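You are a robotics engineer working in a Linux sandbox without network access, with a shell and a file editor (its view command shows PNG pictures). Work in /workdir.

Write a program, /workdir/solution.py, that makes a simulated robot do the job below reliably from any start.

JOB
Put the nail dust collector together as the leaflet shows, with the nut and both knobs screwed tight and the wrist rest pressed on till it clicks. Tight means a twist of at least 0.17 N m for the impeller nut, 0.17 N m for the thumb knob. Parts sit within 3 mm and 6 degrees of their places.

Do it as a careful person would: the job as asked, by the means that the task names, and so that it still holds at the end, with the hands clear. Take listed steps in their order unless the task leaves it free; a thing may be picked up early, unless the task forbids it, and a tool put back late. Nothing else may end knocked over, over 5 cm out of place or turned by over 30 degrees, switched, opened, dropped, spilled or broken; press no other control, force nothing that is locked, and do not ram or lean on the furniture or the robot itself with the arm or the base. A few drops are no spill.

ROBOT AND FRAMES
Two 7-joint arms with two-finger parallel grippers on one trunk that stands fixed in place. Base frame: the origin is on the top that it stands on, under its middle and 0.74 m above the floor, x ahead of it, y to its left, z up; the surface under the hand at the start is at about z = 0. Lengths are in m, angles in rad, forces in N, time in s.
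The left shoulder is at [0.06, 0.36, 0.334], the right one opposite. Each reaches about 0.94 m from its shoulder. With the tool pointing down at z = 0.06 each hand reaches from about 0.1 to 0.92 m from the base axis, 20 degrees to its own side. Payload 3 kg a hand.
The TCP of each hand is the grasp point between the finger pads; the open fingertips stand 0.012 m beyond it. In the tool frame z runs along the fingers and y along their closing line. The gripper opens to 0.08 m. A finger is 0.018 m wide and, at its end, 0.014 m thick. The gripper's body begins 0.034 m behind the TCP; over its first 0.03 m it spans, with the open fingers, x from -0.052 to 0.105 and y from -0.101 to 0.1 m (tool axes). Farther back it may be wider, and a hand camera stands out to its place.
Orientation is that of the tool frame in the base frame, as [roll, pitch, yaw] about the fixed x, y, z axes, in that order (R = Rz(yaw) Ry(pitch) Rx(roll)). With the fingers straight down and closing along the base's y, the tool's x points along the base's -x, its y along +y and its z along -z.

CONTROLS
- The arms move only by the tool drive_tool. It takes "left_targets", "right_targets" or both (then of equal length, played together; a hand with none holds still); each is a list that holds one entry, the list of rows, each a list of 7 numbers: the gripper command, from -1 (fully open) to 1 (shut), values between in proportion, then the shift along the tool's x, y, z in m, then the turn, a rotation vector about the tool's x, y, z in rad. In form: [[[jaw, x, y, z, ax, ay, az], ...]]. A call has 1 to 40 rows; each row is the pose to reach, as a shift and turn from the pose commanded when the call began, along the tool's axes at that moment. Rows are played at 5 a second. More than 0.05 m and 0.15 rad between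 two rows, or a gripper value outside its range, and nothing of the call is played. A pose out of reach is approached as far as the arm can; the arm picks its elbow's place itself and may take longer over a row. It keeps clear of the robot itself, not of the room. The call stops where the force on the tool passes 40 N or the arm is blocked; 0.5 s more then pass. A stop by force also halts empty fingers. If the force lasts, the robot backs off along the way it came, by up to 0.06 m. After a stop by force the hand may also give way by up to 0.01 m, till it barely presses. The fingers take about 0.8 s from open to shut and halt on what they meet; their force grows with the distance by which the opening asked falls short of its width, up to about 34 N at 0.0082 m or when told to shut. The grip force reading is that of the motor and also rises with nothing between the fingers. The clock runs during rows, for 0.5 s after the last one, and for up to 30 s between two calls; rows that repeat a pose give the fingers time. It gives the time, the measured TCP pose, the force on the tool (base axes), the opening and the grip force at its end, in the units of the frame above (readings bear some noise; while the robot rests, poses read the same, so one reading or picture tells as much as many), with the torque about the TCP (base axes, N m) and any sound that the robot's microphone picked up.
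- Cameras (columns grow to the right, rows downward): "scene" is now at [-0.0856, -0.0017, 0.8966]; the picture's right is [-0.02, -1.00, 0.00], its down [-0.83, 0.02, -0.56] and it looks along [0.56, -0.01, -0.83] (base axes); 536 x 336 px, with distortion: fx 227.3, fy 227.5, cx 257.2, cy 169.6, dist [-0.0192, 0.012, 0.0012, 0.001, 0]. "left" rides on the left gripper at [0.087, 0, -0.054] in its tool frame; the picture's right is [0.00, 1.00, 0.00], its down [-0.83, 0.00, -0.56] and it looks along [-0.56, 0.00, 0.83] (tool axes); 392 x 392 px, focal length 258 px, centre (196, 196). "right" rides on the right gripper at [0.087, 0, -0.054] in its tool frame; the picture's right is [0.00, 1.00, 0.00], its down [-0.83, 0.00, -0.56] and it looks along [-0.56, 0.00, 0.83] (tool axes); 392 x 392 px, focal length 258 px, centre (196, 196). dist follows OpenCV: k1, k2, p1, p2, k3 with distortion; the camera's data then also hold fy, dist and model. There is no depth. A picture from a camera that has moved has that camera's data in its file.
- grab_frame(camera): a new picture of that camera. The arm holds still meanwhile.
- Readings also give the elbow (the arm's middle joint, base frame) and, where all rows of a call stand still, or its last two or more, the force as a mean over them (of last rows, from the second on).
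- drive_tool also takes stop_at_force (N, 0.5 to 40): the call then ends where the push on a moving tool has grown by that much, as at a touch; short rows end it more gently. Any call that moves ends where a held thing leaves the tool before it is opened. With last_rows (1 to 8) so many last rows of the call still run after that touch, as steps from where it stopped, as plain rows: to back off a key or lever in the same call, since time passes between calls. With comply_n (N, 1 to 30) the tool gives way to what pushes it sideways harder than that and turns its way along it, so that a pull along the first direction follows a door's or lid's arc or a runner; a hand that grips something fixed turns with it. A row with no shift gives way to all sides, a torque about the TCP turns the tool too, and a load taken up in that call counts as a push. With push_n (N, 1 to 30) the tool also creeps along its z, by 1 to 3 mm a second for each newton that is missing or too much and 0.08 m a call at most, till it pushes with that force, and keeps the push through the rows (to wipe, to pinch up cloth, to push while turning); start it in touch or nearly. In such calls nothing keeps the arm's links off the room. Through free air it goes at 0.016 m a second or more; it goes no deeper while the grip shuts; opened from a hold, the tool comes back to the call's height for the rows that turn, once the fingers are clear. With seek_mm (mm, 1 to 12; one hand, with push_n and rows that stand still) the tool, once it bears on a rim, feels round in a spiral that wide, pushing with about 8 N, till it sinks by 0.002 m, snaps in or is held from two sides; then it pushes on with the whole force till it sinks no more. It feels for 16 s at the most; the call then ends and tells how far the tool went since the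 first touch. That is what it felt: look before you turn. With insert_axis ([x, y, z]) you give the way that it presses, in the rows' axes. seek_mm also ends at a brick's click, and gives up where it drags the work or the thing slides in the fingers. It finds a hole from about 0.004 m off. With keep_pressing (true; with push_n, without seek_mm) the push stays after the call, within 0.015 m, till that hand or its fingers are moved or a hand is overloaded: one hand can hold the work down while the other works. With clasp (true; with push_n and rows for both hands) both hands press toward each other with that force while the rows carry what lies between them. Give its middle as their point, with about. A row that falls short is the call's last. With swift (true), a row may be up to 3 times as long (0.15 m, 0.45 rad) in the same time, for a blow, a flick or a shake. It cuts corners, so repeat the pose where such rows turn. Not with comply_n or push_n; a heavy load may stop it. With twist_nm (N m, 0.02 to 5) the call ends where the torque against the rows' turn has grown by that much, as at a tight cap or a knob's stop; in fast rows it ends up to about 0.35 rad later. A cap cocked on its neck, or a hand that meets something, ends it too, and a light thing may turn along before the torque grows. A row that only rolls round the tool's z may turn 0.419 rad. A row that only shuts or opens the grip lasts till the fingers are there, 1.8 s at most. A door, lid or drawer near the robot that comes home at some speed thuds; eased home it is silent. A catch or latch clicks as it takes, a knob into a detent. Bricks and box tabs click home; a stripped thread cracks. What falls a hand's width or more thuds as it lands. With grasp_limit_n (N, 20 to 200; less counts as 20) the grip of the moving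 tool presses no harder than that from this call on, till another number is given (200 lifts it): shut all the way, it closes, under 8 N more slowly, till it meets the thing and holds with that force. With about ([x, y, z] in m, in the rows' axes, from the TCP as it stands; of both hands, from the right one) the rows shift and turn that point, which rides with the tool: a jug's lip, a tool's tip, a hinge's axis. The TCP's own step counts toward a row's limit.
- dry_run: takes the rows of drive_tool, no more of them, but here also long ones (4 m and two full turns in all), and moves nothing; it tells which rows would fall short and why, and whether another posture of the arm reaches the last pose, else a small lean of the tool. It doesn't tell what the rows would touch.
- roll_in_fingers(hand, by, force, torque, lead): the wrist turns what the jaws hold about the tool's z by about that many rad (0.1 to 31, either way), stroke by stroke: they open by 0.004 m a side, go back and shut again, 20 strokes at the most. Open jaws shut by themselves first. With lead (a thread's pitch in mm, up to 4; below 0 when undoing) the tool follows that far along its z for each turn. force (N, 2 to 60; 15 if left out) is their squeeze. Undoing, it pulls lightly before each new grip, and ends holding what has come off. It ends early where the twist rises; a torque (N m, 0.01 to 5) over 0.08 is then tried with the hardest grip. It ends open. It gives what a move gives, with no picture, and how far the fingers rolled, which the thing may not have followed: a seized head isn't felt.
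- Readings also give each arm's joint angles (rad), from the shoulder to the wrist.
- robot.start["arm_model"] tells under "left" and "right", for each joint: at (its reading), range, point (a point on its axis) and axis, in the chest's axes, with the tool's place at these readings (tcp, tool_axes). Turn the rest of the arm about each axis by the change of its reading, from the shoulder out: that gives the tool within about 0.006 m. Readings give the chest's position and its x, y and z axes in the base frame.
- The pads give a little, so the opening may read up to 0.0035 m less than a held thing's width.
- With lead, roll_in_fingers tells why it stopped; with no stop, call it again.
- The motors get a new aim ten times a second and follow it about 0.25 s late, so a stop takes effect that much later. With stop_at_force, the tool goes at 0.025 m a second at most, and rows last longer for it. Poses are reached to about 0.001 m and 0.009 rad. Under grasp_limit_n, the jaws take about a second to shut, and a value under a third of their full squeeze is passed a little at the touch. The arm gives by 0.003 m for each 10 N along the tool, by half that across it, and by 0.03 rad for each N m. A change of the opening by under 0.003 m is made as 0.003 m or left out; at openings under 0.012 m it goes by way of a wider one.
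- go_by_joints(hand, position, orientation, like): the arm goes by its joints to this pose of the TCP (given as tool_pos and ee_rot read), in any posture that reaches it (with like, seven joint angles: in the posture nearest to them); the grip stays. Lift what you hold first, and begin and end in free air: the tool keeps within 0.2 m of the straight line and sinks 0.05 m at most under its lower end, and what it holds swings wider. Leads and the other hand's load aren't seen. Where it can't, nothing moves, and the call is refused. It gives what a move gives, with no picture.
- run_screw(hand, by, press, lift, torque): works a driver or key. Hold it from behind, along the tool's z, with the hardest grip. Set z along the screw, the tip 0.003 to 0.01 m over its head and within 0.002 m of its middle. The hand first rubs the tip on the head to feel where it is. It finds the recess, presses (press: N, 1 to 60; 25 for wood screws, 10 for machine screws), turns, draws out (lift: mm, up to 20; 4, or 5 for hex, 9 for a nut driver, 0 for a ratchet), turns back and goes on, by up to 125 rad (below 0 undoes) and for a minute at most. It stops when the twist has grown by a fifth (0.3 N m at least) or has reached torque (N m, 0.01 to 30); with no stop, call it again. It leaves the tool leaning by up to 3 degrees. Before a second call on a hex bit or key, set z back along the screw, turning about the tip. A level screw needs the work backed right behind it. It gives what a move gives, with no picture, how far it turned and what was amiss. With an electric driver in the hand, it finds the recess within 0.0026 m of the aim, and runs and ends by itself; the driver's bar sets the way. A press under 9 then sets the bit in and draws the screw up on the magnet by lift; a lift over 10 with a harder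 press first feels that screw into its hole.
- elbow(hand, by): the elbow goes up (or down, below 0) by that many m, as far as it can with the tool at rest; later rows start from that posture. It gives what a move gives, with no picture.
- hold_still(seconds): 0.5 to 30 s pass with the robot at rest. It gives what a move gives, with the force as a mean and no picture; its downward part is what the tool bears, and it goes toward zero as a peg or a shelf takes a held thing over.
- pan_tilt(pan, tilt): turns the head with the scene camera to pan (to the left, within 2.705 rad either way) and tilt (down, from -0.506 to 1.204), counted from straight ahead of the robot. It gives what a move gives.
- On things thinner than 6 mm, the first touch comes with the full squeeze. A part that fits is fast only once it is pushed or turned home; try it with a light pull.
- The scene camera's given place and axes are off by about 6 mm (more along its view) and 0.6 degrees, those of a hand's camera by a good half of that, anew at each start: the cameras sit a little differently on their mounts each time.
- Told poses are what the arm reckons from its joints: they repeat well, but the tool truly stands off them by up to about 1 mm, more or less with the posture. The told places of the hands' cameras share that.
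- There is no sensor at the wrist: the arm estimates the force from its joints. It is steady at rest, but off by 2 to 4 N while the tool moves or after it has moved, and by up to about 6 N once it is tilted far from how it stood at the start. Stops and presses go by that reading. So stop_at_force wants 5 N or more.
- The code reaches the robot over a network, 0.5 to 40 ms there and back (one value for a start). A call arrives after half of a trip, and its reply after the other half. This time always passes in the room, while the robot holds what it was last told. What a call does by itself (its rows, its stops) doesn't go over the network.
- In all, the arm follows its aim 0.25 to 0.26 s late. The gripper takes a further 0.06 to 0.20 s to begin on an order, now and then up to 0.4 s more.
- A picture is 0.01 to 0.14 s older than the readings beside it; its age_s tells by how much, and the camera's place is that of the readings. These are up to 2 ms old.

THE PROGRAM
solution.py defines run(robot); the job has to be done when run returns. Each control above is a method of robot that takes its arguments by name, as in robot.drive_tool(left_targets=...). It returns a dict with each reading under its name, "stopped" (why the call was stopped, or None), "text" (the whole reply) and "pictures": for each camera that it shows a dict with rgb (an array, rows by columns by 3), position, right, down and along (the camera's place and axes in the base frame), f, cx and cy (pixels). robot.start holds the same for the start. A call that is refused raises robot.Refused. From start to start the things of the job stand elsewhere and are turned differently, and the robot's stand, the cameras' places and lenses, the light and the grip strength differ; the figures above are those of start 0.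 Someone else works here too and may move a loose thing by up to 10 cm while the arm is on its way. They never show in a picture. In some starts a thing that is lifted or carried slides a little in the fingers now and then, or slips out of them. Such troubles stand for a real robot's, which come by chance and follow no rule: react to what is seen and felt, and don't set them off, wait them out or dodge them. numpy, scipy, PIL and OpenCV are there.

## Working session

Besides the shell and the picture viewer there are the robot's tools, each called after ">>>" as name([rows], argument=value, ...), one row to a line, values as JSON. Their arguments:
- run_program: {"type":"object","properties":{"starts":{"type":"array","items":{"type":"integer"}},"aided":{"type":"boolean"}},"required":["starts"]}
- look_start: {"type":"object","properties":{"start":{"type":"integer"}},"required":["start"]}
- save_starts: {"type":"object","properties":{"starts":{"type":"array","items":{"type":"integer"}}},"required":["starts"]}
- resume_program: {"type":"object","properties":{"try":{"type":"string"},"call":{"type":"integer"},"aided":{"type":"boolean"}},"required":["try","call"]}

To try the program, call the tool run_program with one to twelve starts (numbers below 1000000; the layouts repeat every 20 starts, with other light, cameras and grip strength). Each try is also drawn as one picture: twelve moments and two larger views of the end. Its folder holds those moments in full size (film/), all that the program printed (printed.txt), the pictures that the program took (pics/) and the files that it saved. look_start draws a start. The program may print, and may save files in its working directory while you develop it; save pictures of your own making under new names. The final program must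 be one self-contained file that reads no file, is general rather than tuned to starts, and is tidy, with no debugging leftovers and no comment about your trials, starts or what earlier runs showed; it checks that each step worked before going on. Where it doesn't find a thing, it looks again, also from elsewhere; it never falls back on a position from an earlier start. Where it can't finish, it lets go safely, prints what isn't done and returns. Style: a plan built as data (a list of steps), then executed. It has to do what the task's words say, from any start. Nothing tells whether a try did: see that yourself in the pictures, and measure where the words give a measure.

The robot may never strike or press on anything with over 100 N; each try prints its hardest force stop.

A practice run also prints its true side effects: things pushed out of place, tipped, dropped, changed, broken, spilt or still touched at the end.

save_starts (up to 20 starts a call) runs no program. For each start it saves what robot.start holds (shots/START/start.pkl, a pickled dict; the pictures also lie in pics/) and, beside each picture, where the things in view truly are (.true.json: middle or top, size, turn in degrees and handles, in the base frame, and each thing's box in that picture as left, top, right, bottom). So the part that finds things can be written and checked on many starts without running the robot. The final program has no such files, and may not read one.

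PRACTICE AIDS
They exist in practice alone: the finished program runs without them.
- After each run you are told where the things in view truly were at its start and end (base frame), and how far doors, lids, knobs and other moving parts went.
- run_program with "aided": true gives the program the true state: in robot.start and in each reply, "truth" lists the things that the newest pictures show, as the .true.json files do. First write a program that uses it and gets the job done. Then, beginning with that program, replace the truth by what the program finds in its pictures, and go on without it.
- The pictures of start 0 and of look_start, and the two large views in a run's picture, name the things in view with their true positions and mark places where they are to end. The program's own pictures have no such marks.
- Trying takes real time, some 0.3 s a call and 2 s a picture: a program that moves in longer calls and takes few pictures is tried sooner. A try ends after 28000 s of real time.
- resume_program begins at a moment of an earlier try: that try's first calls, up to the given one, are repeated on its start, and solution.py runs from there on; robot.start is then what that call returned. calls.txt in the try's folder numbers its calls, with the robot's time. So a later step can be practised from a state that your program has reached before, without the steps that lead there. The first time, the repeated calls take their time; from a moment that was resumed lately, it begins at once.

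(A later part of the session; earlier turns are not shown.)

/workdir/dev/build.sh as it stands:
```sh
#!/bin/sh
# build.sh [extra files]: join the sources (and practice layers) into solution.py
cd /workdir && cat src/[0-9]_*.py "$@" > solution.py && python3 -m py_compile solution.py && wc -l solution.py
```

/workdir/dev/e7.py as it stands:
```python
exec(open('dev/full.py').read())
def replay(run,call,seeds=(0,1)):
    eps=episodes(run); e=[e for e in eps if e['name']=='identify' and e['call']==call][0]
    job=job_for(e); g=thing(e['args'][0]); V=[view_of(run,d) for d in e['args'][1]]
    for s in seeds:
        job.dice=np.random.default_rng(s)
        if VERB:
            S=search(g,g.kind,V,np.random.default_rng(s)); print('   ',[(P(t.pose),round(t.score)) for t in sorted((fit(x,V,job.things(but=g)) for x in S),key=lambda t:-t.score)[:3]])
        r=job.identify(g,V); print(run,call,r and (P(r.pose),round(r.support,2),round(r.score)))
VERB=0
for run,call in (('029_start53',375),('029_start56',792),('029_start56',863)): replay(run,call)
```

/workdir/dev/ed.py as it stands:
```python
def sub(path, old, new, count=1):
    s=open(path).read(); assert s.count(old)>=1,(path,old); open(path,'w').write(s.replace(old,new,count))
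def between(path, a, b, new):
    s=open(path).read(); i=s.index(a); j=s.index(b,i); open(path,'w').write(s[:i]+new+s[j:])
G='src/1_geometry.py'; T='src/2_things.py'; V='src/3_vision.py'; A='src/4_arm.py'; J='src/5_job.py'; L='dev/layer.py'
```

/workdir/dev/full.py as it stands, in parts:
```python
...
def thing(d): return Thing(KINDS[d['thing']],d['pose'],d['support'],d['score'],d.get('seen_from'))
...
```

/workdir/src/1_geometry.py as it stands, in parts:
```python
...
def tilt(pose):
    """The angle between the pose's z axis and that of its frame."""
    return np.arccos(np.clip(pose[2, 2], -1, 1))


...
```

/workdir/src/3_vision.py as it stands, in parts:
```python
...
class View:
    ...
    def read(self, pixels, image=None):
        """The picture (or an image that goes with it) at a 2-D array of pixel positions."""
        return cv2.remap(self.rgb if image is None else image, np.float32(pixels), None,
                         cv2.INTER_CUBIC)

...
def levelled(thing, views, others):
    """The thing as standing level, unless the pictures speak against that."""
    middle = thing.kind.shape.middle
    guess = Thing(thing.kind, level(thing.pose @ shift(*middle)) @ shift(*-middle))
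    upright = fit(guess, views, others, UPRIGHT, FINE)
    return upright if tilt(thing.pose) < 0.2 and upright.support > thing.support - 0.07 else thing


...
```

```bash
cd /workdir; cat > /tmp/ed4.py <<'EOF'
exec(open('dev/ed.py').read())
sub(V,"""    return upright if tilt(thing.pose) < 0.2 and upright.support > thing.support - 0.07 else thing
""","""    about_level = tilt(thing.pose) < (0.2 if thing.kind.small else 0.8)
    return upright if about_level and upright.support > thing.support - 0.07 else thing
""")
EOF
python3 /tmp/ed4.py; OMP_NUM_THREADS=1 python3 dev/e7.py; rm -rf runs/027_*/pics runs/019_*/pics runs/020_*/pics; cp -r src dev/src_v4; dev/build.sh dev/layer.py dev/tumble.py
```

```text
029_start53 375 ('(601.7 153.3 5.5 h-98.1 t0.0)', np.float64(0.73), 547)
029_start53 375 ('(601.7 153.3 5.5 h-98.1 t0.0)', np.float64(0.73), 547)
029_start56 792 ('(614.9 -143.2 5.7 h-150.8 t0.0)', np.float64(0.76), 256)
029_start56 792 ('(614.9 -143.2 5.7 h-150.8 t0.0)', np.float64(0.76), 256)
029_start56 863 ('(614.9 -143.0 5.9 h-150.9 t0.0)', np.float64(0.79), 269)
029_start56 863 ('(614.9 -143.0 5.9 h29.1 t0.0)', np.float64(0.78), 266)
1794 solution.py
```

>>> run_program(starts=[61,62,63,66,67,69,73,77,70,65], aided=true)

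```text
start 61: the program ran to its end; ended at 2071 s after 1430 calls; force stops 0; side effects: none; picture: runs/032_start61/film.png
truly, at the start (base frame, m): collector housing middle [0.527, -0.087, 0.038], turned 91.0 degrees; fan impeller middle [0.474, -0.439, 0.016], turned -37.0 degrees; pleated filter middle [0.424, 0.312, 0.021], turned 52.0 degrees; top grille middle [0.63, 0.291, 0.021], turned 166.0 degrees; impeller nut middle [0.467, -0.318, 0.014], turned 93.0 degrees; thumb knob middle [0.624, -0.215, 0.014], turned 159.0 degrees; thumb knob middle [0.519, -0.291, 0.02], turned -103.0 degrees; wrist rest middle [0.654, -0.39, 0.017], turned 132.0 degrees; impeller board middle [0.542, -0.356, 0.003], turned 97.0 degrees; filter board middle [0.54, 0.24, 0.003], turned 90.0 degrees; dust collector leaflet middle [0.236, -0.042, 0.133], turned 95.0 degrees
truly, at the end (base frame, m): collector housing middle [0.527, -0.087, 0.038], turned 91.0 degrees; pleated filter middle [0.505, -0.087, 0.069], turned 91.0 degrees; top grille middle [0.505, -0.086, 0.075], turned -89.0 degrees; impeller nut middle [0.578, 0.122, 0.008], turned 14.0 degrees; thumb knob middle [0.529, -0.057, 0.089], turned -163.0 degrees; thumb knob middle [0.486, -0.311, 0.02], turned -105.0 degrees; wrist rest middle [0.654, -0.39, 0.017], turned 132.0 degrees; impeller board middle [0.542, -0.356, 0.003], turned 97.0 degrees; filter board middle [0.539, 0.242, 0.003], turned 89.0 degrees

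start 62: the program ran to its end; ended at 2207 s after 1544 calls; force stops 0; side effects: none; picture: runs/032_start62/film.png
truly, at the start (base frame, m): collector housing middle [0.555, -0.058, 0.038], turned 96.0 degrees; fan impeller middle [0.502, -0.362, 0.016], turned -180.0 degrees; pleated filter middle [0.439, 0.339, 0.021], turned -25.0 degrees; top grille middle [0.596, 0.28, 0.021], turned 87.0 degrees; impeller nut middle [0.426, -0.22, 0.014], turned -126.0 degrees; thumb knob middle [0.596, -0.395, 0.02], turned 160.0 degrees; thumb knob middle [0.421, -0.369, 0.02], turned 44.0 degrees; wrist rest middle [0.64, -0.259, 0.016], turned -71.0 degrees; impeller board middle [0.513, -0.311, 0.003], turned 83.0 degrees; filter board middle [0.523, 0.285, 0.003], turned 87.0 degrees; dust collector leaflet middle [0.252, -0.117, 0.133], turned 82.0 degrees
truly, at the end (base frame, m): collector housing middle [0.556, -0.058, 0.038], turned 96.0 degrees; pleated filter middle [0.534, -0.061, 0.069], turned -84.0 degrees; top grille middle [0.533, -0.06, 0.075], turned -84.0 degrees; impeller nut middle [0.516, -0.282, 0.014], turned 14.0 degrees; thumb knob middle [0.597, -0.395, 0.02], turned 160.0 degrees; thumb knob middle [0.596, 0.168, 0.014], turned 150.0 degrees; wrist rest middle [0.64, -0.259, 0.016], turned -71.0 degrees; impeller board middle [0.513, -0.311, 0.003], turned 83.0 degrees; filter board middle [0.523, 0.285, 0.003], turned 87.0 degrees

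start 63: the program ran to its end; ended at 2572 s after 1708 calls; force stops 0; side effects: none; picture: runs/032_start63/film.png
truly, at the start (base frame, m): collector housing middle [0.49, -0.156, 0.038], turned 85.0 degrees; fan impeller middle [0.513, -0.399, 0.016], turned 102.0 degrees; pleated filter middle [0.465, 0.22, 0.021], turned 10.0 degrees; top grille middle [0.616, 0.143, 0.021], turned 88.0 degrees; impeller nut middle [0.446, -0.301, 0.011], turned 74.0 degrees; thumb knob middle [0.643, -0.538, 0.014], turned -11.0 degrees; thumb knob middle [0.559, -0.269, 0.014], turned 130.0 degrees; wrist rest middle [0.63, -0.418, 0.017], turned -107.0 degrees; filter board middle [0.543, 0.146, 0.003], turned 88.0 degrees; impeller board middle [0.529, -0.411, 0.003], turned 86.0 degrees; dust collector leaflet middle [0.247, -0.147, 0.133], turned 91.0 degrees
truly, at the end (base frame, m): collector housing middle [0.49, -0.156, 0.038], turned 85.0 degrees; fan impeller middle [0.458, -0.339, 0.018], turned 75.0 degrees; pleated filter middle [0.469, -0.154, 0.069], turned 85.0 degrees; top grille middle [0.469, -0.154, 0.075], turned 85.0 degrees; impeller nut middle [0.445, -0.299, 0.011], turned 70.0 degrees; thumb knob middle [0.451, -0.505, 0.02], turned 62.0 degrees; thumb knob middle [0.534, -0.132, 0.089], turned 30.0 degrees; wrist rest middle [0.63, -0.418, 0.017], turned -107.0 degrees; impeller board middle [0.529, -0.411, 0.003], turned 86.0 degrees

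start 66: the program ran to its end; ended at 2891 s after 1884 calls; force stops 0; side effects: none; picture: runs/032_start66/film.png
truly, at the start (base frame, m): collector housing middle [0.56, -0.159, 0.038], turned 91.0 degrees; fan impeller middle [0.448, -0.462, 0.016], turned 25.0 degrees; pleated filter middle [0.434, 0.252, 0.021], turned -68.0 degrees; top grille middle [0.654, 0.255, 0.02], turned -150.0 degrees; impeller nut middle [0.442, -0.301, 0.01], turned 51.0 degrees; thumb knob middle [0.568, -0.481, 0.02], turned 149.0 degrees; thumb knob middle [0.515, -0.308, 0.02], turned -105.0 degrees; wrist rest middle [0.662, -0.443, 0.016], turned -114.0 degrees; filter board middle [0.545, 0.187, 0.003], turned 85.0 degrees; impeller board middle [0.547, -0.406, 0.003], turned 83.0 degrees
truly, at the end (base frame, m): collector housing middle [0.56, -0.159, 0.038], turned 91.0 degrees; fan impeller middle [0.464, 0.079, 0.012], turned -164.0 degrees; pleated filter middle [0.526, 0.043, 0.015], turned 83.0 degrees; top grille middle [0.538, -0.16, 0.075], turned 91.0 degrees; impeller nut middle [0.632, -0.158, 0.068], turned 6.0 degrees; thumb knob middle [0.504, -0.047, 0.012], turned -23.0 degrees; thumb knob middle [0.518, -0.27, 0.014], turned -102.0 degrees; wrist rest middle [0.662, -0.443, 0.016], turned -114.0 degrees; impeller board middle [0.547, -0.406, 0.003], turned 83.0 degrees; dust collector leaflet middle [0.253, -0.215, 0.133], turned 84.0 degrees; filter board middle [0.545, 0.187, 0.003], turned 85.0 degrees

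start 67: the program ran to its end; ended at 2293 s after 1592 calls; force stops 0; side effects: none; picture: runs/032_start67/film.png
truly, at the start (base frame, m): collector housing middle [0.518, -0.111, 0.038], turned 86.0 degrees; fan impeller middle [0.46, -0.48, 0.016], turned -90.0 degrees; pleated filter middle [0.428, 0.306, 0.021], turned 44.0 degrees; top grille middle [0.562, 0.213, 0.021], turned 74.0 degrees; impeller nut middle [0.375, -0.302, 0.012], turned 135.0 degrees; thumb knob middle [0.382, -0.37, 0.02], turned -155.0 degrees; thumb knob middle [0.609, -0.253, 0.014], turned 8.0 degrees; wrist rest middle [0.596, -0.375, 0.017], turned -14.0 degrees; impeller board middle [0.486, -0.391, 0.003], turned 99.0 degrees; filter board middle [0.492, 0.234, 0.003], turned 74.0 degrees; dust collector leaflet middle [0.188, -0.044, 0.133], turned 90.0 degrees
truly, at the end (base frame, m): collector housing middle [0.518, -0.111, 0.038], turned 86.0 degrees; pleated filter middle [0.496, -0.11, 0.069], turned -94.0 degrees; top grille middle [0.496, -0.109, 0.075], turned -94.0 degrees; thumb knob middle [0.437, 0.114, 0.014], turned 92.0 degrees; thumb knob middle [0.609, -0.253, 0.014], turned 8.0 degrees; wrist rest middle [0.596, -0.375, 0.017], turned -14.0 degrees; impeller board middle [0.486, -0.391, 0.003], turned 99.0 degrees; filter board middle [0.492, 0.234, 0.003], turned 74.0 degrees

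start 69: the program ran to its end; ended at 2209 s after 1518 calls; force stops 0; side effects: none; picture: runs/032_start69/film.png
truly, at the start (base frame, m): collector housing middle [0.503, -0.013, 0.038], turned 98.0 degrees; fan impeller middle [0.401, -0.301, 0.016], turned 147.0 degrees; pleated filter middle [0.382, 0.389, 0.021], turned -144.0 degrees; top grille middle [0.547, 0.311, 0.021], turned 94.0 degrees; impeller nut middle [0.54, -0.339, 0.014], turned -74.0 degrees; thumb knob middle [0.477, -0.15, 0.014], turned 85.0 degrees; thumb knob middle [0.39, -0.152, 0.014], turned 177.0 degrees; wrist rest middle [0.591, -0.235, 0.017], turned 76.0 degrees; impeller board middle [0.484, -0.279, 0.003], turned 89.0 degrees; filter board middle [0.474, 0.306, 0.003], turned 94.0 degrees
truly, at the end (base frame, m): collector housing middle [0.503, -0.013, 0.038], turned 98.0 degrees; pleated filter middle [0.481, -0.016, 0.069], turned 98.0 degrees; top grille middle [0.481, -0.016, 0.075], turned -82.0 degrees; impeller nut middle [0.55, -0.149, 0.008], turned -3.0 degrees; thumb knob middle [0.542, 0.213, 0.02], turned 169.0 degrees; thumb knob middle [0.579, 0.007, 0.072], turned -79.0 degrees; wrist rest middle [0.59, -0.235, 0.017], turned 76.0 degrees; filter board middle [0.474, 0.306, 0.003], turned 94.0 degrees; impeller board middle [0.484, -0.279, 0.003], turned 89.0 degrees

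start 73: the program ran to its end; ended at 3334 s after 2268 calls; force stops 1, the hardest at 54 N; side effects: fan knob1 on the floor; picture: runs/032_start73/film.png
truly, at the start (base frame, m): collector housing middle [0.495, -0.155, 0.038], turned 98.0 degrees; fan impeller middle [0.429, -0.498, 0.015], turned 5.0 degrees; pleated filter middle [0.451, 0.259, 0.021], turned 76.0 degrees; top grille middle [0.604, 0.154, 0.021], turned 82.0 degrees; impeller nut middle [0.488, -0.353, 0.014], turned 105.0 degrees; thumb knob middle [0.556, -0.539, 0.014], turned 147.0 degrees; thumb knob middle [0.652, -0.302, 0.014], turned 151.0 degrees; wrist rest middle [0.606, -0.399, 0.017], turned 49.0 degrees; impeller board middle [0.528, -0.401, 0.003], turned 84.0 degrees; filter board middle [0.531, 0.163, 0.003], turned 82.0 degrees; dust collector leaflet middle [0.249, -0.167, 0.133], turned 86.0 degrees
truly, at the end (base frame, m): collector housing middle [0.495, -0.155, 0.038], turned 97.0 degrees; pleated filter middle [0.474, -0.157, 0.069], turned 98.0 degrees; top grille middle [0.474, -0.157, 0.075], turned 98.0 degrees; impeller nut middle [0.456, -0.379, 0.014], turned 136.0 degrees; thumb knob middle [0.535, 0.096, 0.02], turned -167.0 degrees; wrist rest middle [0.606, -0.399, 0.017], turned 49.0 degrees; impeller board middle [0.528, -0.401, 0.003], turned 84.0 degrees; dust collector leaflet middle [0.249, -0.167, 0.133], turned 86.0 degrees

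start 77: the program ran to its end; ended at 1983 s after 1387 calls; force stops 0; side effects: none; picture: runs/032_start77/film.png
truly, at the start (base frame, m): collector housing middle [0.46, 0.01, 0.038], turned 90.0 degrees; fan impeller middle [0.496, -0.383, 0.016], turned -94.0 degrees; pleated filter middle [0.434, 0.306, 0.021], turned 100.0 degrees; top grille middle [0.583, 0.332, 0.021], turned 100.0 degrees; impeller nut middle [0.597, -0.341, 0.012], turned 136.0 degrees; thumb knob middle [0.448, -0.139, 0.014], turned -164.0 degrees; thumb knob middle [0.514, -0.277, 0.02], turned 91.0 degrees; wrist rest middle [0.58, -0.16, 0.011], turned -36.0 degrees; impeller board middle [0.481, -0.295, 0.003], turned 91.0 degrees; filter board middle [0.511, 0.32, 0.003], turned 100.0 degrees; dust collector leaflet middle [0.2, 0.041, 0.133], turned 84.0 degrees
truly, at the end (base frame, m): collector housing middle [0.46, 0.01, 0.038], turned 90.0 degrees; pleated filter middle [0.438, 0.01, 0.069], turned 90.0 degrees; top grille middle [0.438, 0.01, 0.075], turned -90.0 degrees; impeller nut middle [0.38, -0.316, 0.014], turned 77.0 degrees; thumb knob middle [0.514, 0.025, 0.074], turned -82.0 degrees; thumb knob middle [0.377, 0.122, 0.012], turned 68.0 degrees; wrist rest middle [0.58, -0.16, 0.011], turned -36.0 degrees; filter board middle [0.511, 0.32, 0.003], turned 100.0 degrees; impeller board middle [0.481, -0.295, 0.003], turned 91.0 degrees

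start 70: the program ran to its end; ended at 1617 s after 1139 calls; force stops 0; side effects: none; picture: runs/032_start70/film.png
truly, at the start (base frame, m): collector housing middle [0.453, 0.034, 0.038], turned 78.0 degrees; fan impeller middle [0.321, -0.321, 0.016], turned -60.0 degrees; pleated filter middle [0.356, 0.405, 0.021], turned -81.0 degrees; top grille middle [0.52, 0.431, 0.021], turned -91.0 degrees; impeller nut middle [0.529, -0.179, 0.014], turned 171.0 degrees; thumb knob middle [0.425, -0.115, 0.014], turned 118.0 degrees; thumb knob middle [0.33, -0.134, 0.014], turned -122.0 degrees; wrist rest middle [0.501, -0.333, 0.017], turned 113.0 degrees; impeller board middle [0.442, -0.238, 0.003], turned 82.0 degrees; filter board middle [0.451, 0.355, 0.003], turned 91.0 degrees; dust collector leaflet middle [0.177, -0.024, 0.133], turned 86.0 degrees
truly, at the end (base frame, m): collector housing middle [0.453, 0.034, 0.038], turned 78.0 degrees; fan impeller middle [0.405, -0.098, 0.014], turned 78.0 degrees; pleated filter middle [0.432, 0.038, 0.069], turned 78.0 degrees; top grille middle [0.432, 0.039, 0.075], turned 78.0 degrees; impeller nut middle [0.473, -0.123, 0.008], turned -139.0 degrees; thumb knob middle [0.437, -0.133, 0.014], turned 46.0 degrees; thumb knob middle [0.29, -0.03, 0.012], turned 134.0 degrees; wrist rest middle [0.501, -0.333, 0.017], turned 113.0 degrees; filter board middle [0.451, 0.356, 0.003], turned 91.0 degrees; impeller board middle [0.442, -0.238, 0.003], turned 82.0 degrees

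start 65: the program ran to its end; ended at 1965 s after 1379 calls; force stops 0; side effects: none; picture: runs/032_start65/film.png
truly, at the start (base frame, m): collector housing middle [0.479, -0.078, 0.038], turned 87.0 degrees; fan impeller middle [0.446, -0.335, 0.016], turned 100.0 degrees; pleated filter middle [0.47, 0.269, 0.021], turned 90.0 degrees; top grille middle [0.643, 0.358, 0.02], turned -170.0 degrees; impeller nut middle [0.427, -0.236, 0.011], turned -51.0 degrees; thumb knob middle [0.511, -0.185, 0.014], turned -140.0 degrees; thumb knob middle [0.62, -0.205, 0.014], turned 7.0 degrees; wrist rest middle [0.571, -0.424, 0.017], turned 109.0 degrees; impeller board middle [0.524, -0.349, 0.003], turned 81.0 degrees; filter board middle [0.548, 0.27, 0.003], turned 90.0 degrees; dust collector leaflet middle [0.248, -0.005, 0.133], turned 90.0 degrees
truly, at the end (base frame, m): collector housing middle [0.506, -0.109, 0.038], turned 70.0 degrees; pleated filter middle [0.484, -0.101, 0.069], turned 69.0 degrees; top grille middle [0.485, -0.102, 0.075], turned 70.0 degrees; thumb knob middle [0.504, -0.22, 0.014], turned -155.0 degrees; thumb knob middle [0.546, 0.117, 0.014], turned -50.0 degrees; wrist rest middle [0.571, -0.424, 0.017], turned 109.0 degrees; impeller board middle [0.524, -0.349, 0.003], turned 81.0 degrees; filter board middle [0.548, 0.27, 0.003], turned 90.0 degrees
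```

```bash
cd /workdir; python3 dev/sm2.py $(ls runs | grep ^032); grep -c leant runs/032*/log.txt | grep -v ":0"
```

```text
== 032_start61
  303 impe fitted :  imp(z6 t0 s.86) pick |DROP imp(z42 t72 s.81) pickL-30 stand imp(z6 t0 s.84) pick |DROP imp(z4 t4 s.85) pickL-15 stand imp(z6 t0 s.86) pick ins12 OK
  567 nut held :  nut(z6 t0 s.65) pick |DROP none nut(z-0 t0 s.67) pickL30 stand nut(z60 t0 s.59) pick |DROP nut(z60 t0 s.57) pick |DROP nut(z60 t0 s.55) pick
  794 filt fitted :  fil(z6 t0 s.86) pick |DROP fil(z-0 t0 s.87) pick |DROP fil(z31 t34 s.84) pick ins13 OK
 1067 gril fitted :  gri(z6 t0 s.77) pick |DROP gri(z42 t22 s.74) pick |DROP gri(z41 t24 s.75) pick |DROP gri(z46 t32 s.78) pick ins12 OK
 1412 knob held :  kno(z-1 t0 s.72) pick |DROP kno(z74 t0 s.67) pick |DROP none nut(z-0 t0 s.72) none none kno(z6 t0 s.72) pick |DROP kno(z64 t0 s.65) pick
== 032_start62
  305 impe fitted :  imp(z6 t0 s.84) pick |DROP imp(z6 t6 s.84) pickL-15 stand imp(z6 t0 s.85) pick |DROP imp(z41 t67 s.73) pickL-30 stand imp(z21 t28 s.83) pick ins13 OK
  624 nut held :  nut(z6 t0 s.61) pick |DROP kno(z25 t157 s.57) none none none nut(z16 t178 s.73) pick1L-15 hand stand nut(z60 t0 s.63) pick |DROP nut(z60 t0 s.60) pick |DROP nut(z60 t0 s.57) pick
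  864 filt fitted :  fil(z6 t0 s.86) pick |DROP fil(z-0 t0 s.83) !733<filter is not where it was> fil(z-0 t0 s.85) pick |DROP fil(z-0 t0 s.83) pick ins12 OK
 1156 gril fitted :  gri(z5 t0 s.75) pick |DROP gri(z42 t28 s.74) pick |DROP gri(z44 t32 s.73) pick |DROP none gri(z38 t26 s.76) pick ins13 OK
 1530 knob held :  kno(z6 t0 s.74) pick |DROP kno(z87 t89 s.70) pickL90 stand kno(z60 t0 s.71) pick |DROP kno(z73 t90 s.74) move kno(z12 t89 s.76) pick1L90 hand stand kno(z60 t0 s.72) pick |DROP kno(z60 t0 s.73) pick
== 032_start63
  285 impe FAILED :  imp(z6 t0 s.85) pick |DROP imp(z33 t49 s.57) pick |DROP imp(z27 t172 s.89) !241<there is no room to grip impeller> imp(z27 t172 s.88) !281<there is no room to grip impeller>
  859 nut FAILED :  kno(z27 t179 s.77) none none kno(z-0 t0 s.75) none none none none none none none none none none none !588<nut is not to be found> none none none none none none none none kno(z-0 t0 s.76) kno(z27 t179 s.76) none none none none kno(z27 t179 s.76) !855<nut is not to be found>
 1043 filt fitted :  fil(z6 t0 s.87) pick |DROP fil(z36 t24 s.75) pick |DROP fil(z23 t21 s.83) pick ins13 OK
 1313 gril fitted :  gri(z5 t0 s.75) pick |DROP gri(z44 t25 s.67) pick |DROP gri(z44 t25 s.71) pick |DROP gri(z44 t25 s.66) pick ins12 OK
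 1694 knob held :  kno(z27 t179 s.76) pick1L-15 hand stand kno(z60 t0 s.70) pick |DROP kno(z60 t0 s.66) pick |DROP kno(z-0 t0 s.74) pick |DROP kno(z12 t89 s.72) move kno(z18 t89 s.77) pickL90 stand !slip@1613 kno(z18 t87 s.65) pickL90 stand kno(z60 t0 s.67) pick
== 032_start65
  238 impe fitted :  imp(z6 t0 s.85) pick |DROP imp(z60 t0 s.84) pick |DROP imp(z60 t26 s.79) pick ins10 OK
  477 nut FAILED :  nut(z4 t30 s.61) pickL45 stand nut(z60 t0 s.60) pick |DROP nut(z36 t84 s.65) move !400<there is no room to grip nut> nut(z35 t89 s.62) move !473<there is no room to grip nut>
  767 filt fitted :  fil(z6 t0 s.70) pick |DROP fil(z31 t34 s.72) pick |DROP fil(z-0 t0 s.75) pickB !652<housing is not where it was> fil(z-0 t0 s.74) pick ins12 OK
 1071 gril fitted :  gri(z4 t4 s.71) pick |DROP gri(z70 t12 s.73) pick |DROP gri(z72 t2 s.75) pick |DROP gri(z75 t0 s.72) pick ins10 OK
 1365 knob held :  kno(z-0 t0 s.73) pick |DROP none kno(z-0 t0 s.69) pickL-15 stand kno(z60 t0 s.69) pick |DROP kno(z60 t0 s.70) pick |DROP kno(z60 t0 s.64) pickL15 stand kno(z60 t0 s.72) pick
== 032_start66
  375 impe FAILED :  imp(z6 t0 s.78) pick |DROP imp(z38 t58 s.74) pickL-15 stand !slip@199 imp(z4 t5 s.85) pick |DROP imp(z20 t180 s.90) !328<there is no room to grip impeller> imp(z20 t180 s.89) !370<there is no room to grip impeller>
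 1019 nut FAILED :  kno(z6 t0 s.69) nut(z3 t27 s.66) pickL-30 stand none kno(z6 t0 s.64) none none none none none none none none none none none none none none !754<nut is not to be found> none none none none none none none kno(z6 t0 s.69) kno(z6 t0 s.66) none none none kno(z6 t0 s.68) kno(z6 t0 s.64) !1015<nut is not to be found>
 1276 filt FAILED :  fil(z6 t0 s.88) pick |DROP fil(z34 t39 s.68) pick |DROP fil(z28 t172 s.89) !1199<there is no room to grip filter> fil(z28 t172 s.87) !1272<there is no room to grip filter>
 1547 gril fitted :  gri(z5 t4 s.79) pick |DROP gri(z53 t18 s.60) pick |DROP gri(z62 t12 s.65) pick |DROP gri(z62 t4 s.68) pick ins10 OK
 1882 knob FAILED :  kno(z6 t0 s.65) pick |DROP none kno(z6 t0 s.71) pick |DROP kno(z22 t67 s.59) !1718<knob is not where it was> none none none none none none none kno(z13 t92 s.64) move !1878<there is no room to grip knob>
== 032_start67
  236 impe fitted :  imp(z6 t0 s.88) pick |DROP imp(z60 t26 s.81) pick |DROP imp(z52 t12 s.86) pick ins10 OK
  682 nut FAILED :  nut(z6 t38 s.68) pickL-30 stand nut(z60 t0 s.56) pick |DROP nut(z60 t0 s.66) pick |DROP none none none none none kno(z6 t0 s.71) none nut(z60 t0 s.62) pick |DROP nut(z40 t177 s.71) move !606<there is no room to grip nut> nut(z40 t177 s.71) move !678<there is no room to grip nut>
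  927 filt fitted :  fil(z6 t0 s.83) pick |DROP fil(z-0 t0 s.78) pick |DROP fil(z-0 t0 s.79) pick ins11 OK
 1232 gril fitted :  gri(z5 t0 s.74) pick |DROP gri(z41 t34 s.72) pick |DROP gri(z40 t32 s.73) pick |DROP gri(z41 t29 s.70) pick ins12 OK
 1578 knob held :  kno(z6 t0 s.73) pick |DROP kno(z13 t91 s.86) move kno(z12 t90 s.74) pick1L90 hand stand kno(z60 t0 s.72) pick |DROP kno(z60 t0 s.73) pick |DROP kno(z60 t0 s.68) pick
== 032_start69
  303 impe fitted :  imp(z6 t0 s.78) pick |DROP imp(z35 t41 s.74) pick |DROP imp(z34 t50 s.74) pickL-15 stand imp(z6 t0 s.77) pick ins12 OK
  532 nut FAILED :  nut(z6 t0 s.62) pick |DROP kno(z26 t171 s.58) nut(z0 t6 s.63) move !442<there is no room to grip nut> none nut(z-0 t0 s.56) move !528<there is no room to grip nut>
  725 filt fitted :  fil(z6 t0 s.77) pick |DROP fil(z-0 t0 s.76) pick |DROP fil(z66 t19 s.71) pick ins11 OK
 1036 gril fitted :  gri(z5 t0 s.72) pick |DROP gri(z39 t26 s.72) pick |DROP gri(z42 t30 s.58) pick |DROP gri(z40 t30 s.71) pick ins13 OK
 1500 knob held :  kno(z27 t179 s.76) pick1L-15 hand stand kno(z60 t0 s.71) pick |DROP kno(z-0 t0 s.61) move kno(z6 t0 s.70) pick |DROP kno(z14 t94 s.68) move kno(z18 t90 s.67) pickL90 stand kno(z60 t0 s.64) pick |DROP kno(z75 t0 s.61) pick
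== 032_start70
  289 impe FAILED :  imp(z0 t0 s.85) pickL30 stand !slip@107 imp(z5 t6 s.83) pickL15 stand imp(z6 t0 s.83) pick |DROP imp(z23 t162 s.85) !244<there is no room to grip impeller> imp(z23 t161 s.87) !285<there is no room to grip impeller>
  454 nut FAILED :  nut(z6 t0 s.61) pick |DROP none nut(z-0 t0 s.67) move !398<fingers met something on their way to th> none nut(z-0 t0 s.69) move !449<there is no room to grip nut>
  674 filt fitted :  fil(z6 t0 s.84) pick |DROP fil(z35 t28 s.81) pick |DROP fil(z-0 t0 s.87) pick ins13 OK
  967 gril fitted :  gri(z6 t0 s.82) pick |DROP gri(z39 t29 s.76) pick |DROP gri(z36 t28 s.75) pick |DROP gri(z37 t27 s.74) pick ins12 OK
 1135 knob FAILED :  none kno(z-0 t0 s.71) pick |DROP kno(z12 t90 s.75) move !1083<there is no room to grip knob> kno(z12 t90 s.72) move !1130<there is no room to grip knob>
== 032_start73
  298 impe fitted :  imp(z6 t7 s.76) pick |DROP imp(z42 t69 s.71) pickL-30 stand imp(z5 t6 s.75) pick |DROP imp(z6 t0 s.80) pick ins12 OK
  579 nut held :  nut(z6 t0 s.63) pick |DROP nut(z12 t83 s.61) pickL-60 stand nut(z61 t0 s.49) pick |DROP nut(z60 t0 s.48) pick |DROP nut(z61 t0 s.50) pick
  805 filt fitted :  fil(z6 t0 s.82) pick |DROP fil(z-0 t0 s.83) pickB |DROP fil(z66 t20 s.65) pick ins13 OK
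 1206 gril fitted :  gri(z6 t0 s.72) pick !slip@859 gri(z6 t0 s.76) pick |DROP gri(z42 t28 s.62) pick |DROP gri(z36 t26 s.61) pick |DROP none gri(z36 t26 s.60) pick ins13 OK
 2252 knob held :  none kno(z0 t0 s.72) pick |DROP none none none none kno(z28 t180 s.72) pick1 hand stand kno(z72 t89 s.66) pickL90 stand kno(z60 t0 s.64) pick |DROP none none none none none nut(z6 t0 s.56) none none none none none none none none kno(z72 t90 s.65) move kno(z12 t89 s.78) move kno(z18 t90 s.75) pickL90 stand kno(z60 t0 s.62) pick |DROP none none none none none none kno(z12 t90 s.62) move kno(z18 t90 s.78) pickL90 stand !slip@2159 kno(z19 t91 s.76) pickL75 stand kno(z60 t0 s.67) pick
== 032_start77
  273 impe fitted :  imp(z5 t0 s.77) pick |DROP imp(z18 t24 s.75) pick |DROP imp(z38 t61 s.74) pickL-15 stand imp(z5 t0 s.79) pick ins13 OK
  555 nut held :  nut(z4 t27 s.70) pickL-30 stand nut(z60 t0 s.60) pick |DROP nut(z60 t0 s.62) pick |DROP nut(z60 t0 s.62) pick |DROP nut(z60 t0 s.67) pick
  790 filt fitted :  fil(z6 t0 s.87) pick |DROP fil(z66 t16 s.83) pick |DROP fil(z67 t10 s.85) pick ins11 OK
 1060 gril fitted :  gri(z6 t0 s.77) pick |DROP gri(z41 t29 s.76) pick |DROP gri(z39 t26 s.77) pick |DROP gri(z44 t29 s.75) pick ins13 OK
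 1384 knob FAILED :  kno(z27 t179 s.74) pick1L-15 hand stand kno(z60 t0 s.73) pick |DROP none none none kno(z5 t0 s.68) pick |DROP kno(z78 t56 s.57) move !1327<knob is not where it was> none kno(z14 t90 s.80) move !1379<there is no room to grip knob>
```

```bash
cd /workdir; python3 dev/lg.py 032_start66 440 480 steps | cut -c1-200 | head; grep -n "identify" runs/032_start66/log.txt | sed -n 22,32p | cut -c1-200; echo; python3 dev/lg.py 032_start65 615 655 all | cut -c1-250; echo; grep -n "stops so far: 1" runs/032_start73/log.txt | head -1 | cut -c1-400
```

```text
453 646 -> identify None
412:[ 453  646.0] identify nut or knob(631.3 -157.7 60.0 h106.0 t0.0) mid[ 631.3 -157.7   75. ] sup0.00 sc0.00 
414:[ 453  646.0]   identify took 11.5s [89, 90, 91] truth [([0.56, -0.159, 0.038], 91.0, 0), ([0.489, 0.04, 0.01], -134.0, 180), ([0.434, 0.252, 0.021], -68.0, 0), ([0.654, 0.255, 0.02], -150.0, 3), 
415:[ 453  646.0]  -> identify None
454:[ 492  710.0] identify nut or knob(514.8 -306.3 3.0 h0.0 t0.0) mid[ 514.8 -306.3   18. ] sup0.00 sc0.90 
456:[ 492  710.0]   identify took 12.7s [98, 99, 100] truth [([0.56, -0.159, 0.038], 91.0, 0), ([0.489, 0.04, 0.01], -134.0, 180), ([0.434, 0.252, 0.021], -68.0, 0), ([0.654, 0.255, 0.02], -150.0, 3),
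457:[ 492  710.0]  -> identify knob(514.8 -307.2 5.6 h28.1 t0.0) mid[ 514.8 -307.2   18.7] sup0.64 sc118.46
471:[ 513  745.0] identify nut or knob(554.0 59.3 3.0 h0.0 t0.0) mid[554.   59.3  18. ] sup0.00 sc0.44 
473:[ 513  745.0]   identify took 12.5s [104, 105, 106] truth [([0.56, -0.159, 0.038], 91.0, 0), ([0.489, 0.04, 0.01], -134.0, 180), ([0.434, 0.252, 0.021], -68.0, 0), ([0.654, 0.255, 0.02], -150.0, 3
474:[ 513  745.0]  -> identify None
487:[ 533  778.2] identify nut or knob(590.0 -33.7 3.0 h0.0 t0.0) mid[590.  -33.7  18. ] sup0.00 sc0.43 
489:[ 533  778.2]   identify took 12.7s [110, 111, 112] truth [([0.56, -0.159, 0.038], 91.0, 0), ([0.489, 0.04, 0.01], -134.0, 180), ([0.434, 0.252, 0.021], -68.0, 0), ([0.654, 0.255, 0.02], -150.0, 3

616 907 drive l n13  (455.5 -76.7 149.4 h177.0 t0.1) f[1.4, 0.9, 0.6] m[-0.03, 0.3, -0.04] w79.7 q1 0.093 q5-7[-0.513, 0.775, -2.019]~-2.36 e99
617 908 elbow l n0 {'by': 0.017759277986067558} (455.5 -76.7 148.9 h177.0 t0.1) f[0.7, 0.8, -0.2] m[-0.02, 0.21, -0.11] w79.7 q1 0.386 q5-7[-0.278, 0.716, -2.171]~-2.36 e52
618 908 measure_housing
618 908 fit [117, 118, 119] housing(456.5 -78.1 0.0 h87.5 t0.0) mid[478.5 -79.1  40. ] sup0.74 sc363.52 truth [([0.479, -0.078, 0.038], 87.0, 0)]
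618 908 fit [119] housing(456.5 -78.1 0.0 h87.5 t0.0) mid[478.5 -79.1  40. ] sup0.65 sc81.65 truth [([0.479, -0.078, 0.038], 87.0, 0)]
618 908 -> measure_housing True
620 910 drive l n6  (420.2 93.4 101.0 h-172.5 t0.2) f[-0.1, 1.1, 1.1] m[-0.08, 0.14, 0.01] w79.7 q1 0.18 q5-7[-0.204, 0.4, -2.225]~-2.37 e29
623 913 drive l n13  (420.2 92.9 101.2 h-82.5 t0.1) f[0.9, 2.0, 0.9] m[-0.22, 0.27, -0.05] w79.7 q1 0.407 q5-7[-0.099, 0.401, -0.73]~-0.80 e14
626 916 drive l n13  (420.2 92.9 100.8 h7.3 t0.2) f[0.3, 1.5, 0.7] m[-0.14, 0.23, -0.13] w79.7 q1 0.621 q5-7[-0.014, 0.393, 0.778]~0.77 e2
627 916 identify filter(420.3 92.5 3.0 h115.0 t0.0) mid[420.3  92.5  17.5] sup0.00 sc0.81
627 916 identify took 11.0s [120, 121, 122] truth [([0.421, 0.093, 0.015], 25.0, 0)]
627 916 -> identify filter(420.9 92.5 -0.4 h-154.6 t0.0) mid[420.9  92.5  14.1] sup0.75 sc800.93
627 916 pick left filter(420.9 92.5 -0.4 h-154.6 t0.0) mid[420.9  92.5  14.1] sup0.75 sc800.93
628 929 drive l n2  (420.2 92.9 100.7 h7.2 t0.2) f[0.1, 1.4, 0.7] m[-0.14, 0.24, -0.12] w47.7 q1 0.621 q5-7[-0.014, 0.393, 0.777]~0.77 e2
630 933 drive l n20  (424.2 103.1 75.2 h-140.2 t10.6) f[1.3, 2.2, 1.1] m[-0.27, 0.28, 0.0] w47.7 q1 0.016 q5-7[-0.304, 0.084, -1.67]~-2.09 e60
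631 935 drive l n3  (424.3 103.9 72.2 h-154.5 t11.7) f[0.8, 1.7, 0.3] m[-0.14, 0.01, 0.02] w47.7 q1 -0.038 q5-7[-0.412, 0.059, -1.847]~-2.40 e71
632 935 fit [120, 121, 122, 123] filter(420.8 92.5 -0.2 h-154.6 t0.0) mid[420.8  92.5  14.3] sup0.74 sc1014.84 truth [([0.421, 0.093, 0.015], 25.0, 0)]
632 935 fit [123] filter(420.8 92.5 -0.2 h-154.6 t0.0) mid[420.8  92.5  14.3] sup0.72 sc226.63 truth [([0.421, 0.093, 0.015], 25.0, 0)]
633 936 drive l n2  (424.1 103.8 72.7 h-154.4 t11.7) f[0.5, 1.7, -0.2] m[-0.07, 0.18, -0.13] w17.6 q1 -0.042 q5-7[-0.41, 0.059, -1.847]~-2.40 e71
634 937 drive l n5 F (425.5 100.9 53.1 h-154.4 t11.7) f[0.4, 0.8, 1.1] m[0.06, 0.28, 0.0] w17.6 q1 0.084 q5-7[-0.459, 0.014, -1.803]~-2.43 e72
635 938 drive l n3 F (427.0 98.1 42.2 h-154.4 t11.3) f[0.5, 1.8, 1.9] m[-0.14, 0.08, 0.15] w17.6 q1 0.161 q5-7[-0.476, -0.003, -1.78]~-2.43 e70
636 939 drive l n2 F (427.8 97.7 37.5 h-154.8 t11.2) f[0.4, 1.6, 1.6] m[-0.13, 0.07, 0.09] w17.6 q1 0.176 q5-7[-0.485, -0.01, -1.78]~-2.44 e69
637 940 drive l n2 F (428.3 96.0 33.9 h-154.9 t11.2) f[1.2, 1.4, 1.4] m[-0.11, 0.34, 0.05] w17.6 q1 0.195 q5-7[-0.489, -0.017, -1.775]~-2.45 e69
638 941 drive l n2  (428.0 96.4 35.0 h-154.9 t11.6) f[0.1, 1.3, 4.2] m[0.05, 0.32, 0.03] w6.1 q1 0.208 q5-7[-0.492, -0.03, -1.772]~-2.46 e68
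639 942 drive l n2  (426.8 96.9 63.1 h-154.9 t11.1) f[-0.3, 5.2, -0.9] m[-0.01, 0.24, -0.34] w5.1 q1 0.045 q5-7[-0.457, 0.056, -1.801]~-2.37 e70
639 942 -> pick load (-8.3 0.0 35.1 h0.0 t0.3) pinch 0 lean 0 bank -0.2 along 8.0
639 942 insert left filter in its pocket
641 943 drive l n2  (427.7 96.4 94.5 h-154.5 t11.4) f[-0.1, 0.9, 0.7] m[-0.09, 0.07, -0.03] w5.1 q1 -0.159 q5-7[-0.347, 0.131, -1.881]~-2.32 e67
642 946 drive l n11  (456.4 -70.4 115.3 h-92.6 t0.3) f[-0.2, 1.7, -0.4] m[-0.08, 0.24, 0.04] w5.1 q1 0.473 q5-7[-0.269, 0.644, -0.606]~-0.78 e46
643 946 -> check_load 124 -2.5 (-8.3 0.0 32.6 h0.0 t0.3) sup0.57 trueoff [ 1.6 -0.1  1.1]
643 946 fit [124] housing(456.5 -78.1 0.0 h87.5 t0.0) mid[478.5 -79.1  40. ] sup0.05 sc-53.13 truth [([0.506, -0.109, 0.038], 70.0, 0)]
643 946 sight left
645 949 drive l n13  (456.4 -77.9 149.0 h-0.6 t0.2) f[0.5, 1.3, -0.5] m[-0.01, 0.14, -0.02] w5.1 q1 0.763 q5-7[-0.047, 0.695, 0.857]~0.83 e7
648 953 drive l n13  (456.5 -78.1 149.1 h-90.2 t0.2) f[-0.1, 1.0, 1.4] m[-0.08, 0.2, 0.04] w5.1 q1 0.508 q5-7[-0.202, 0.709, -0.602]~-0.73 e38
651 956 drive l n13  (456.3 -77.9 149.1 h179.7 t0.4) f[0.5, 1.5, 0.7] m[-0.09, 0.23, -0.04] w5.1 q1 0.241 q5-7[-0.387, 0.731, -2.053]~-2.31 e73
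652 956 measure_housing
652 956 fit [125, 126, 127] housing(459.9 -78.2 0.0 h88.3 t0.0) mid[481.9 -78.8  40. ] sup0.11 sc-95.07 truth [([0.506, -0.109, 0.038], 70.0, 0)]
652 956 fit [127] housing(459.9 -78.2 0.0 h88.3 t0.0) mid[481.9 -78.8  40. ] sup0.07 sc-30.94 truth [([0.506, -0.109, 0.038], 70.0, 0)]
652 956 -> measure_housing False
652 956 SETBACK the housing is not where it was
652 956 let_go
653 956 put_down left
655 958 drive l n6  (427.7 96.9 79.9 h-154.8 t11.9) f[1.4, 0.3, 0.7] m[0.0, 0.3, -0.05] w5.1 q1 -0.003 q5-7[-0.33, 0.07, -1.901]~-2.36 e63

2114:[2212 3252.4]    drive l n2  (496.7 82.3 22.7 h-98.0 t15.2) f[-3.7, 0.3, 5.2] m[0.15, -0.33, 0.15] w23.4 q1 0.211 q5-7[0.332, 0.047, -1.548]~-1.67 e56 stops so far: 1, the hardest at 54 N | stopped in row 2 (left hand): the force on the tool passed its limit at 54 N (the readings are from after the stop); the commanded pose is now the measured one
```

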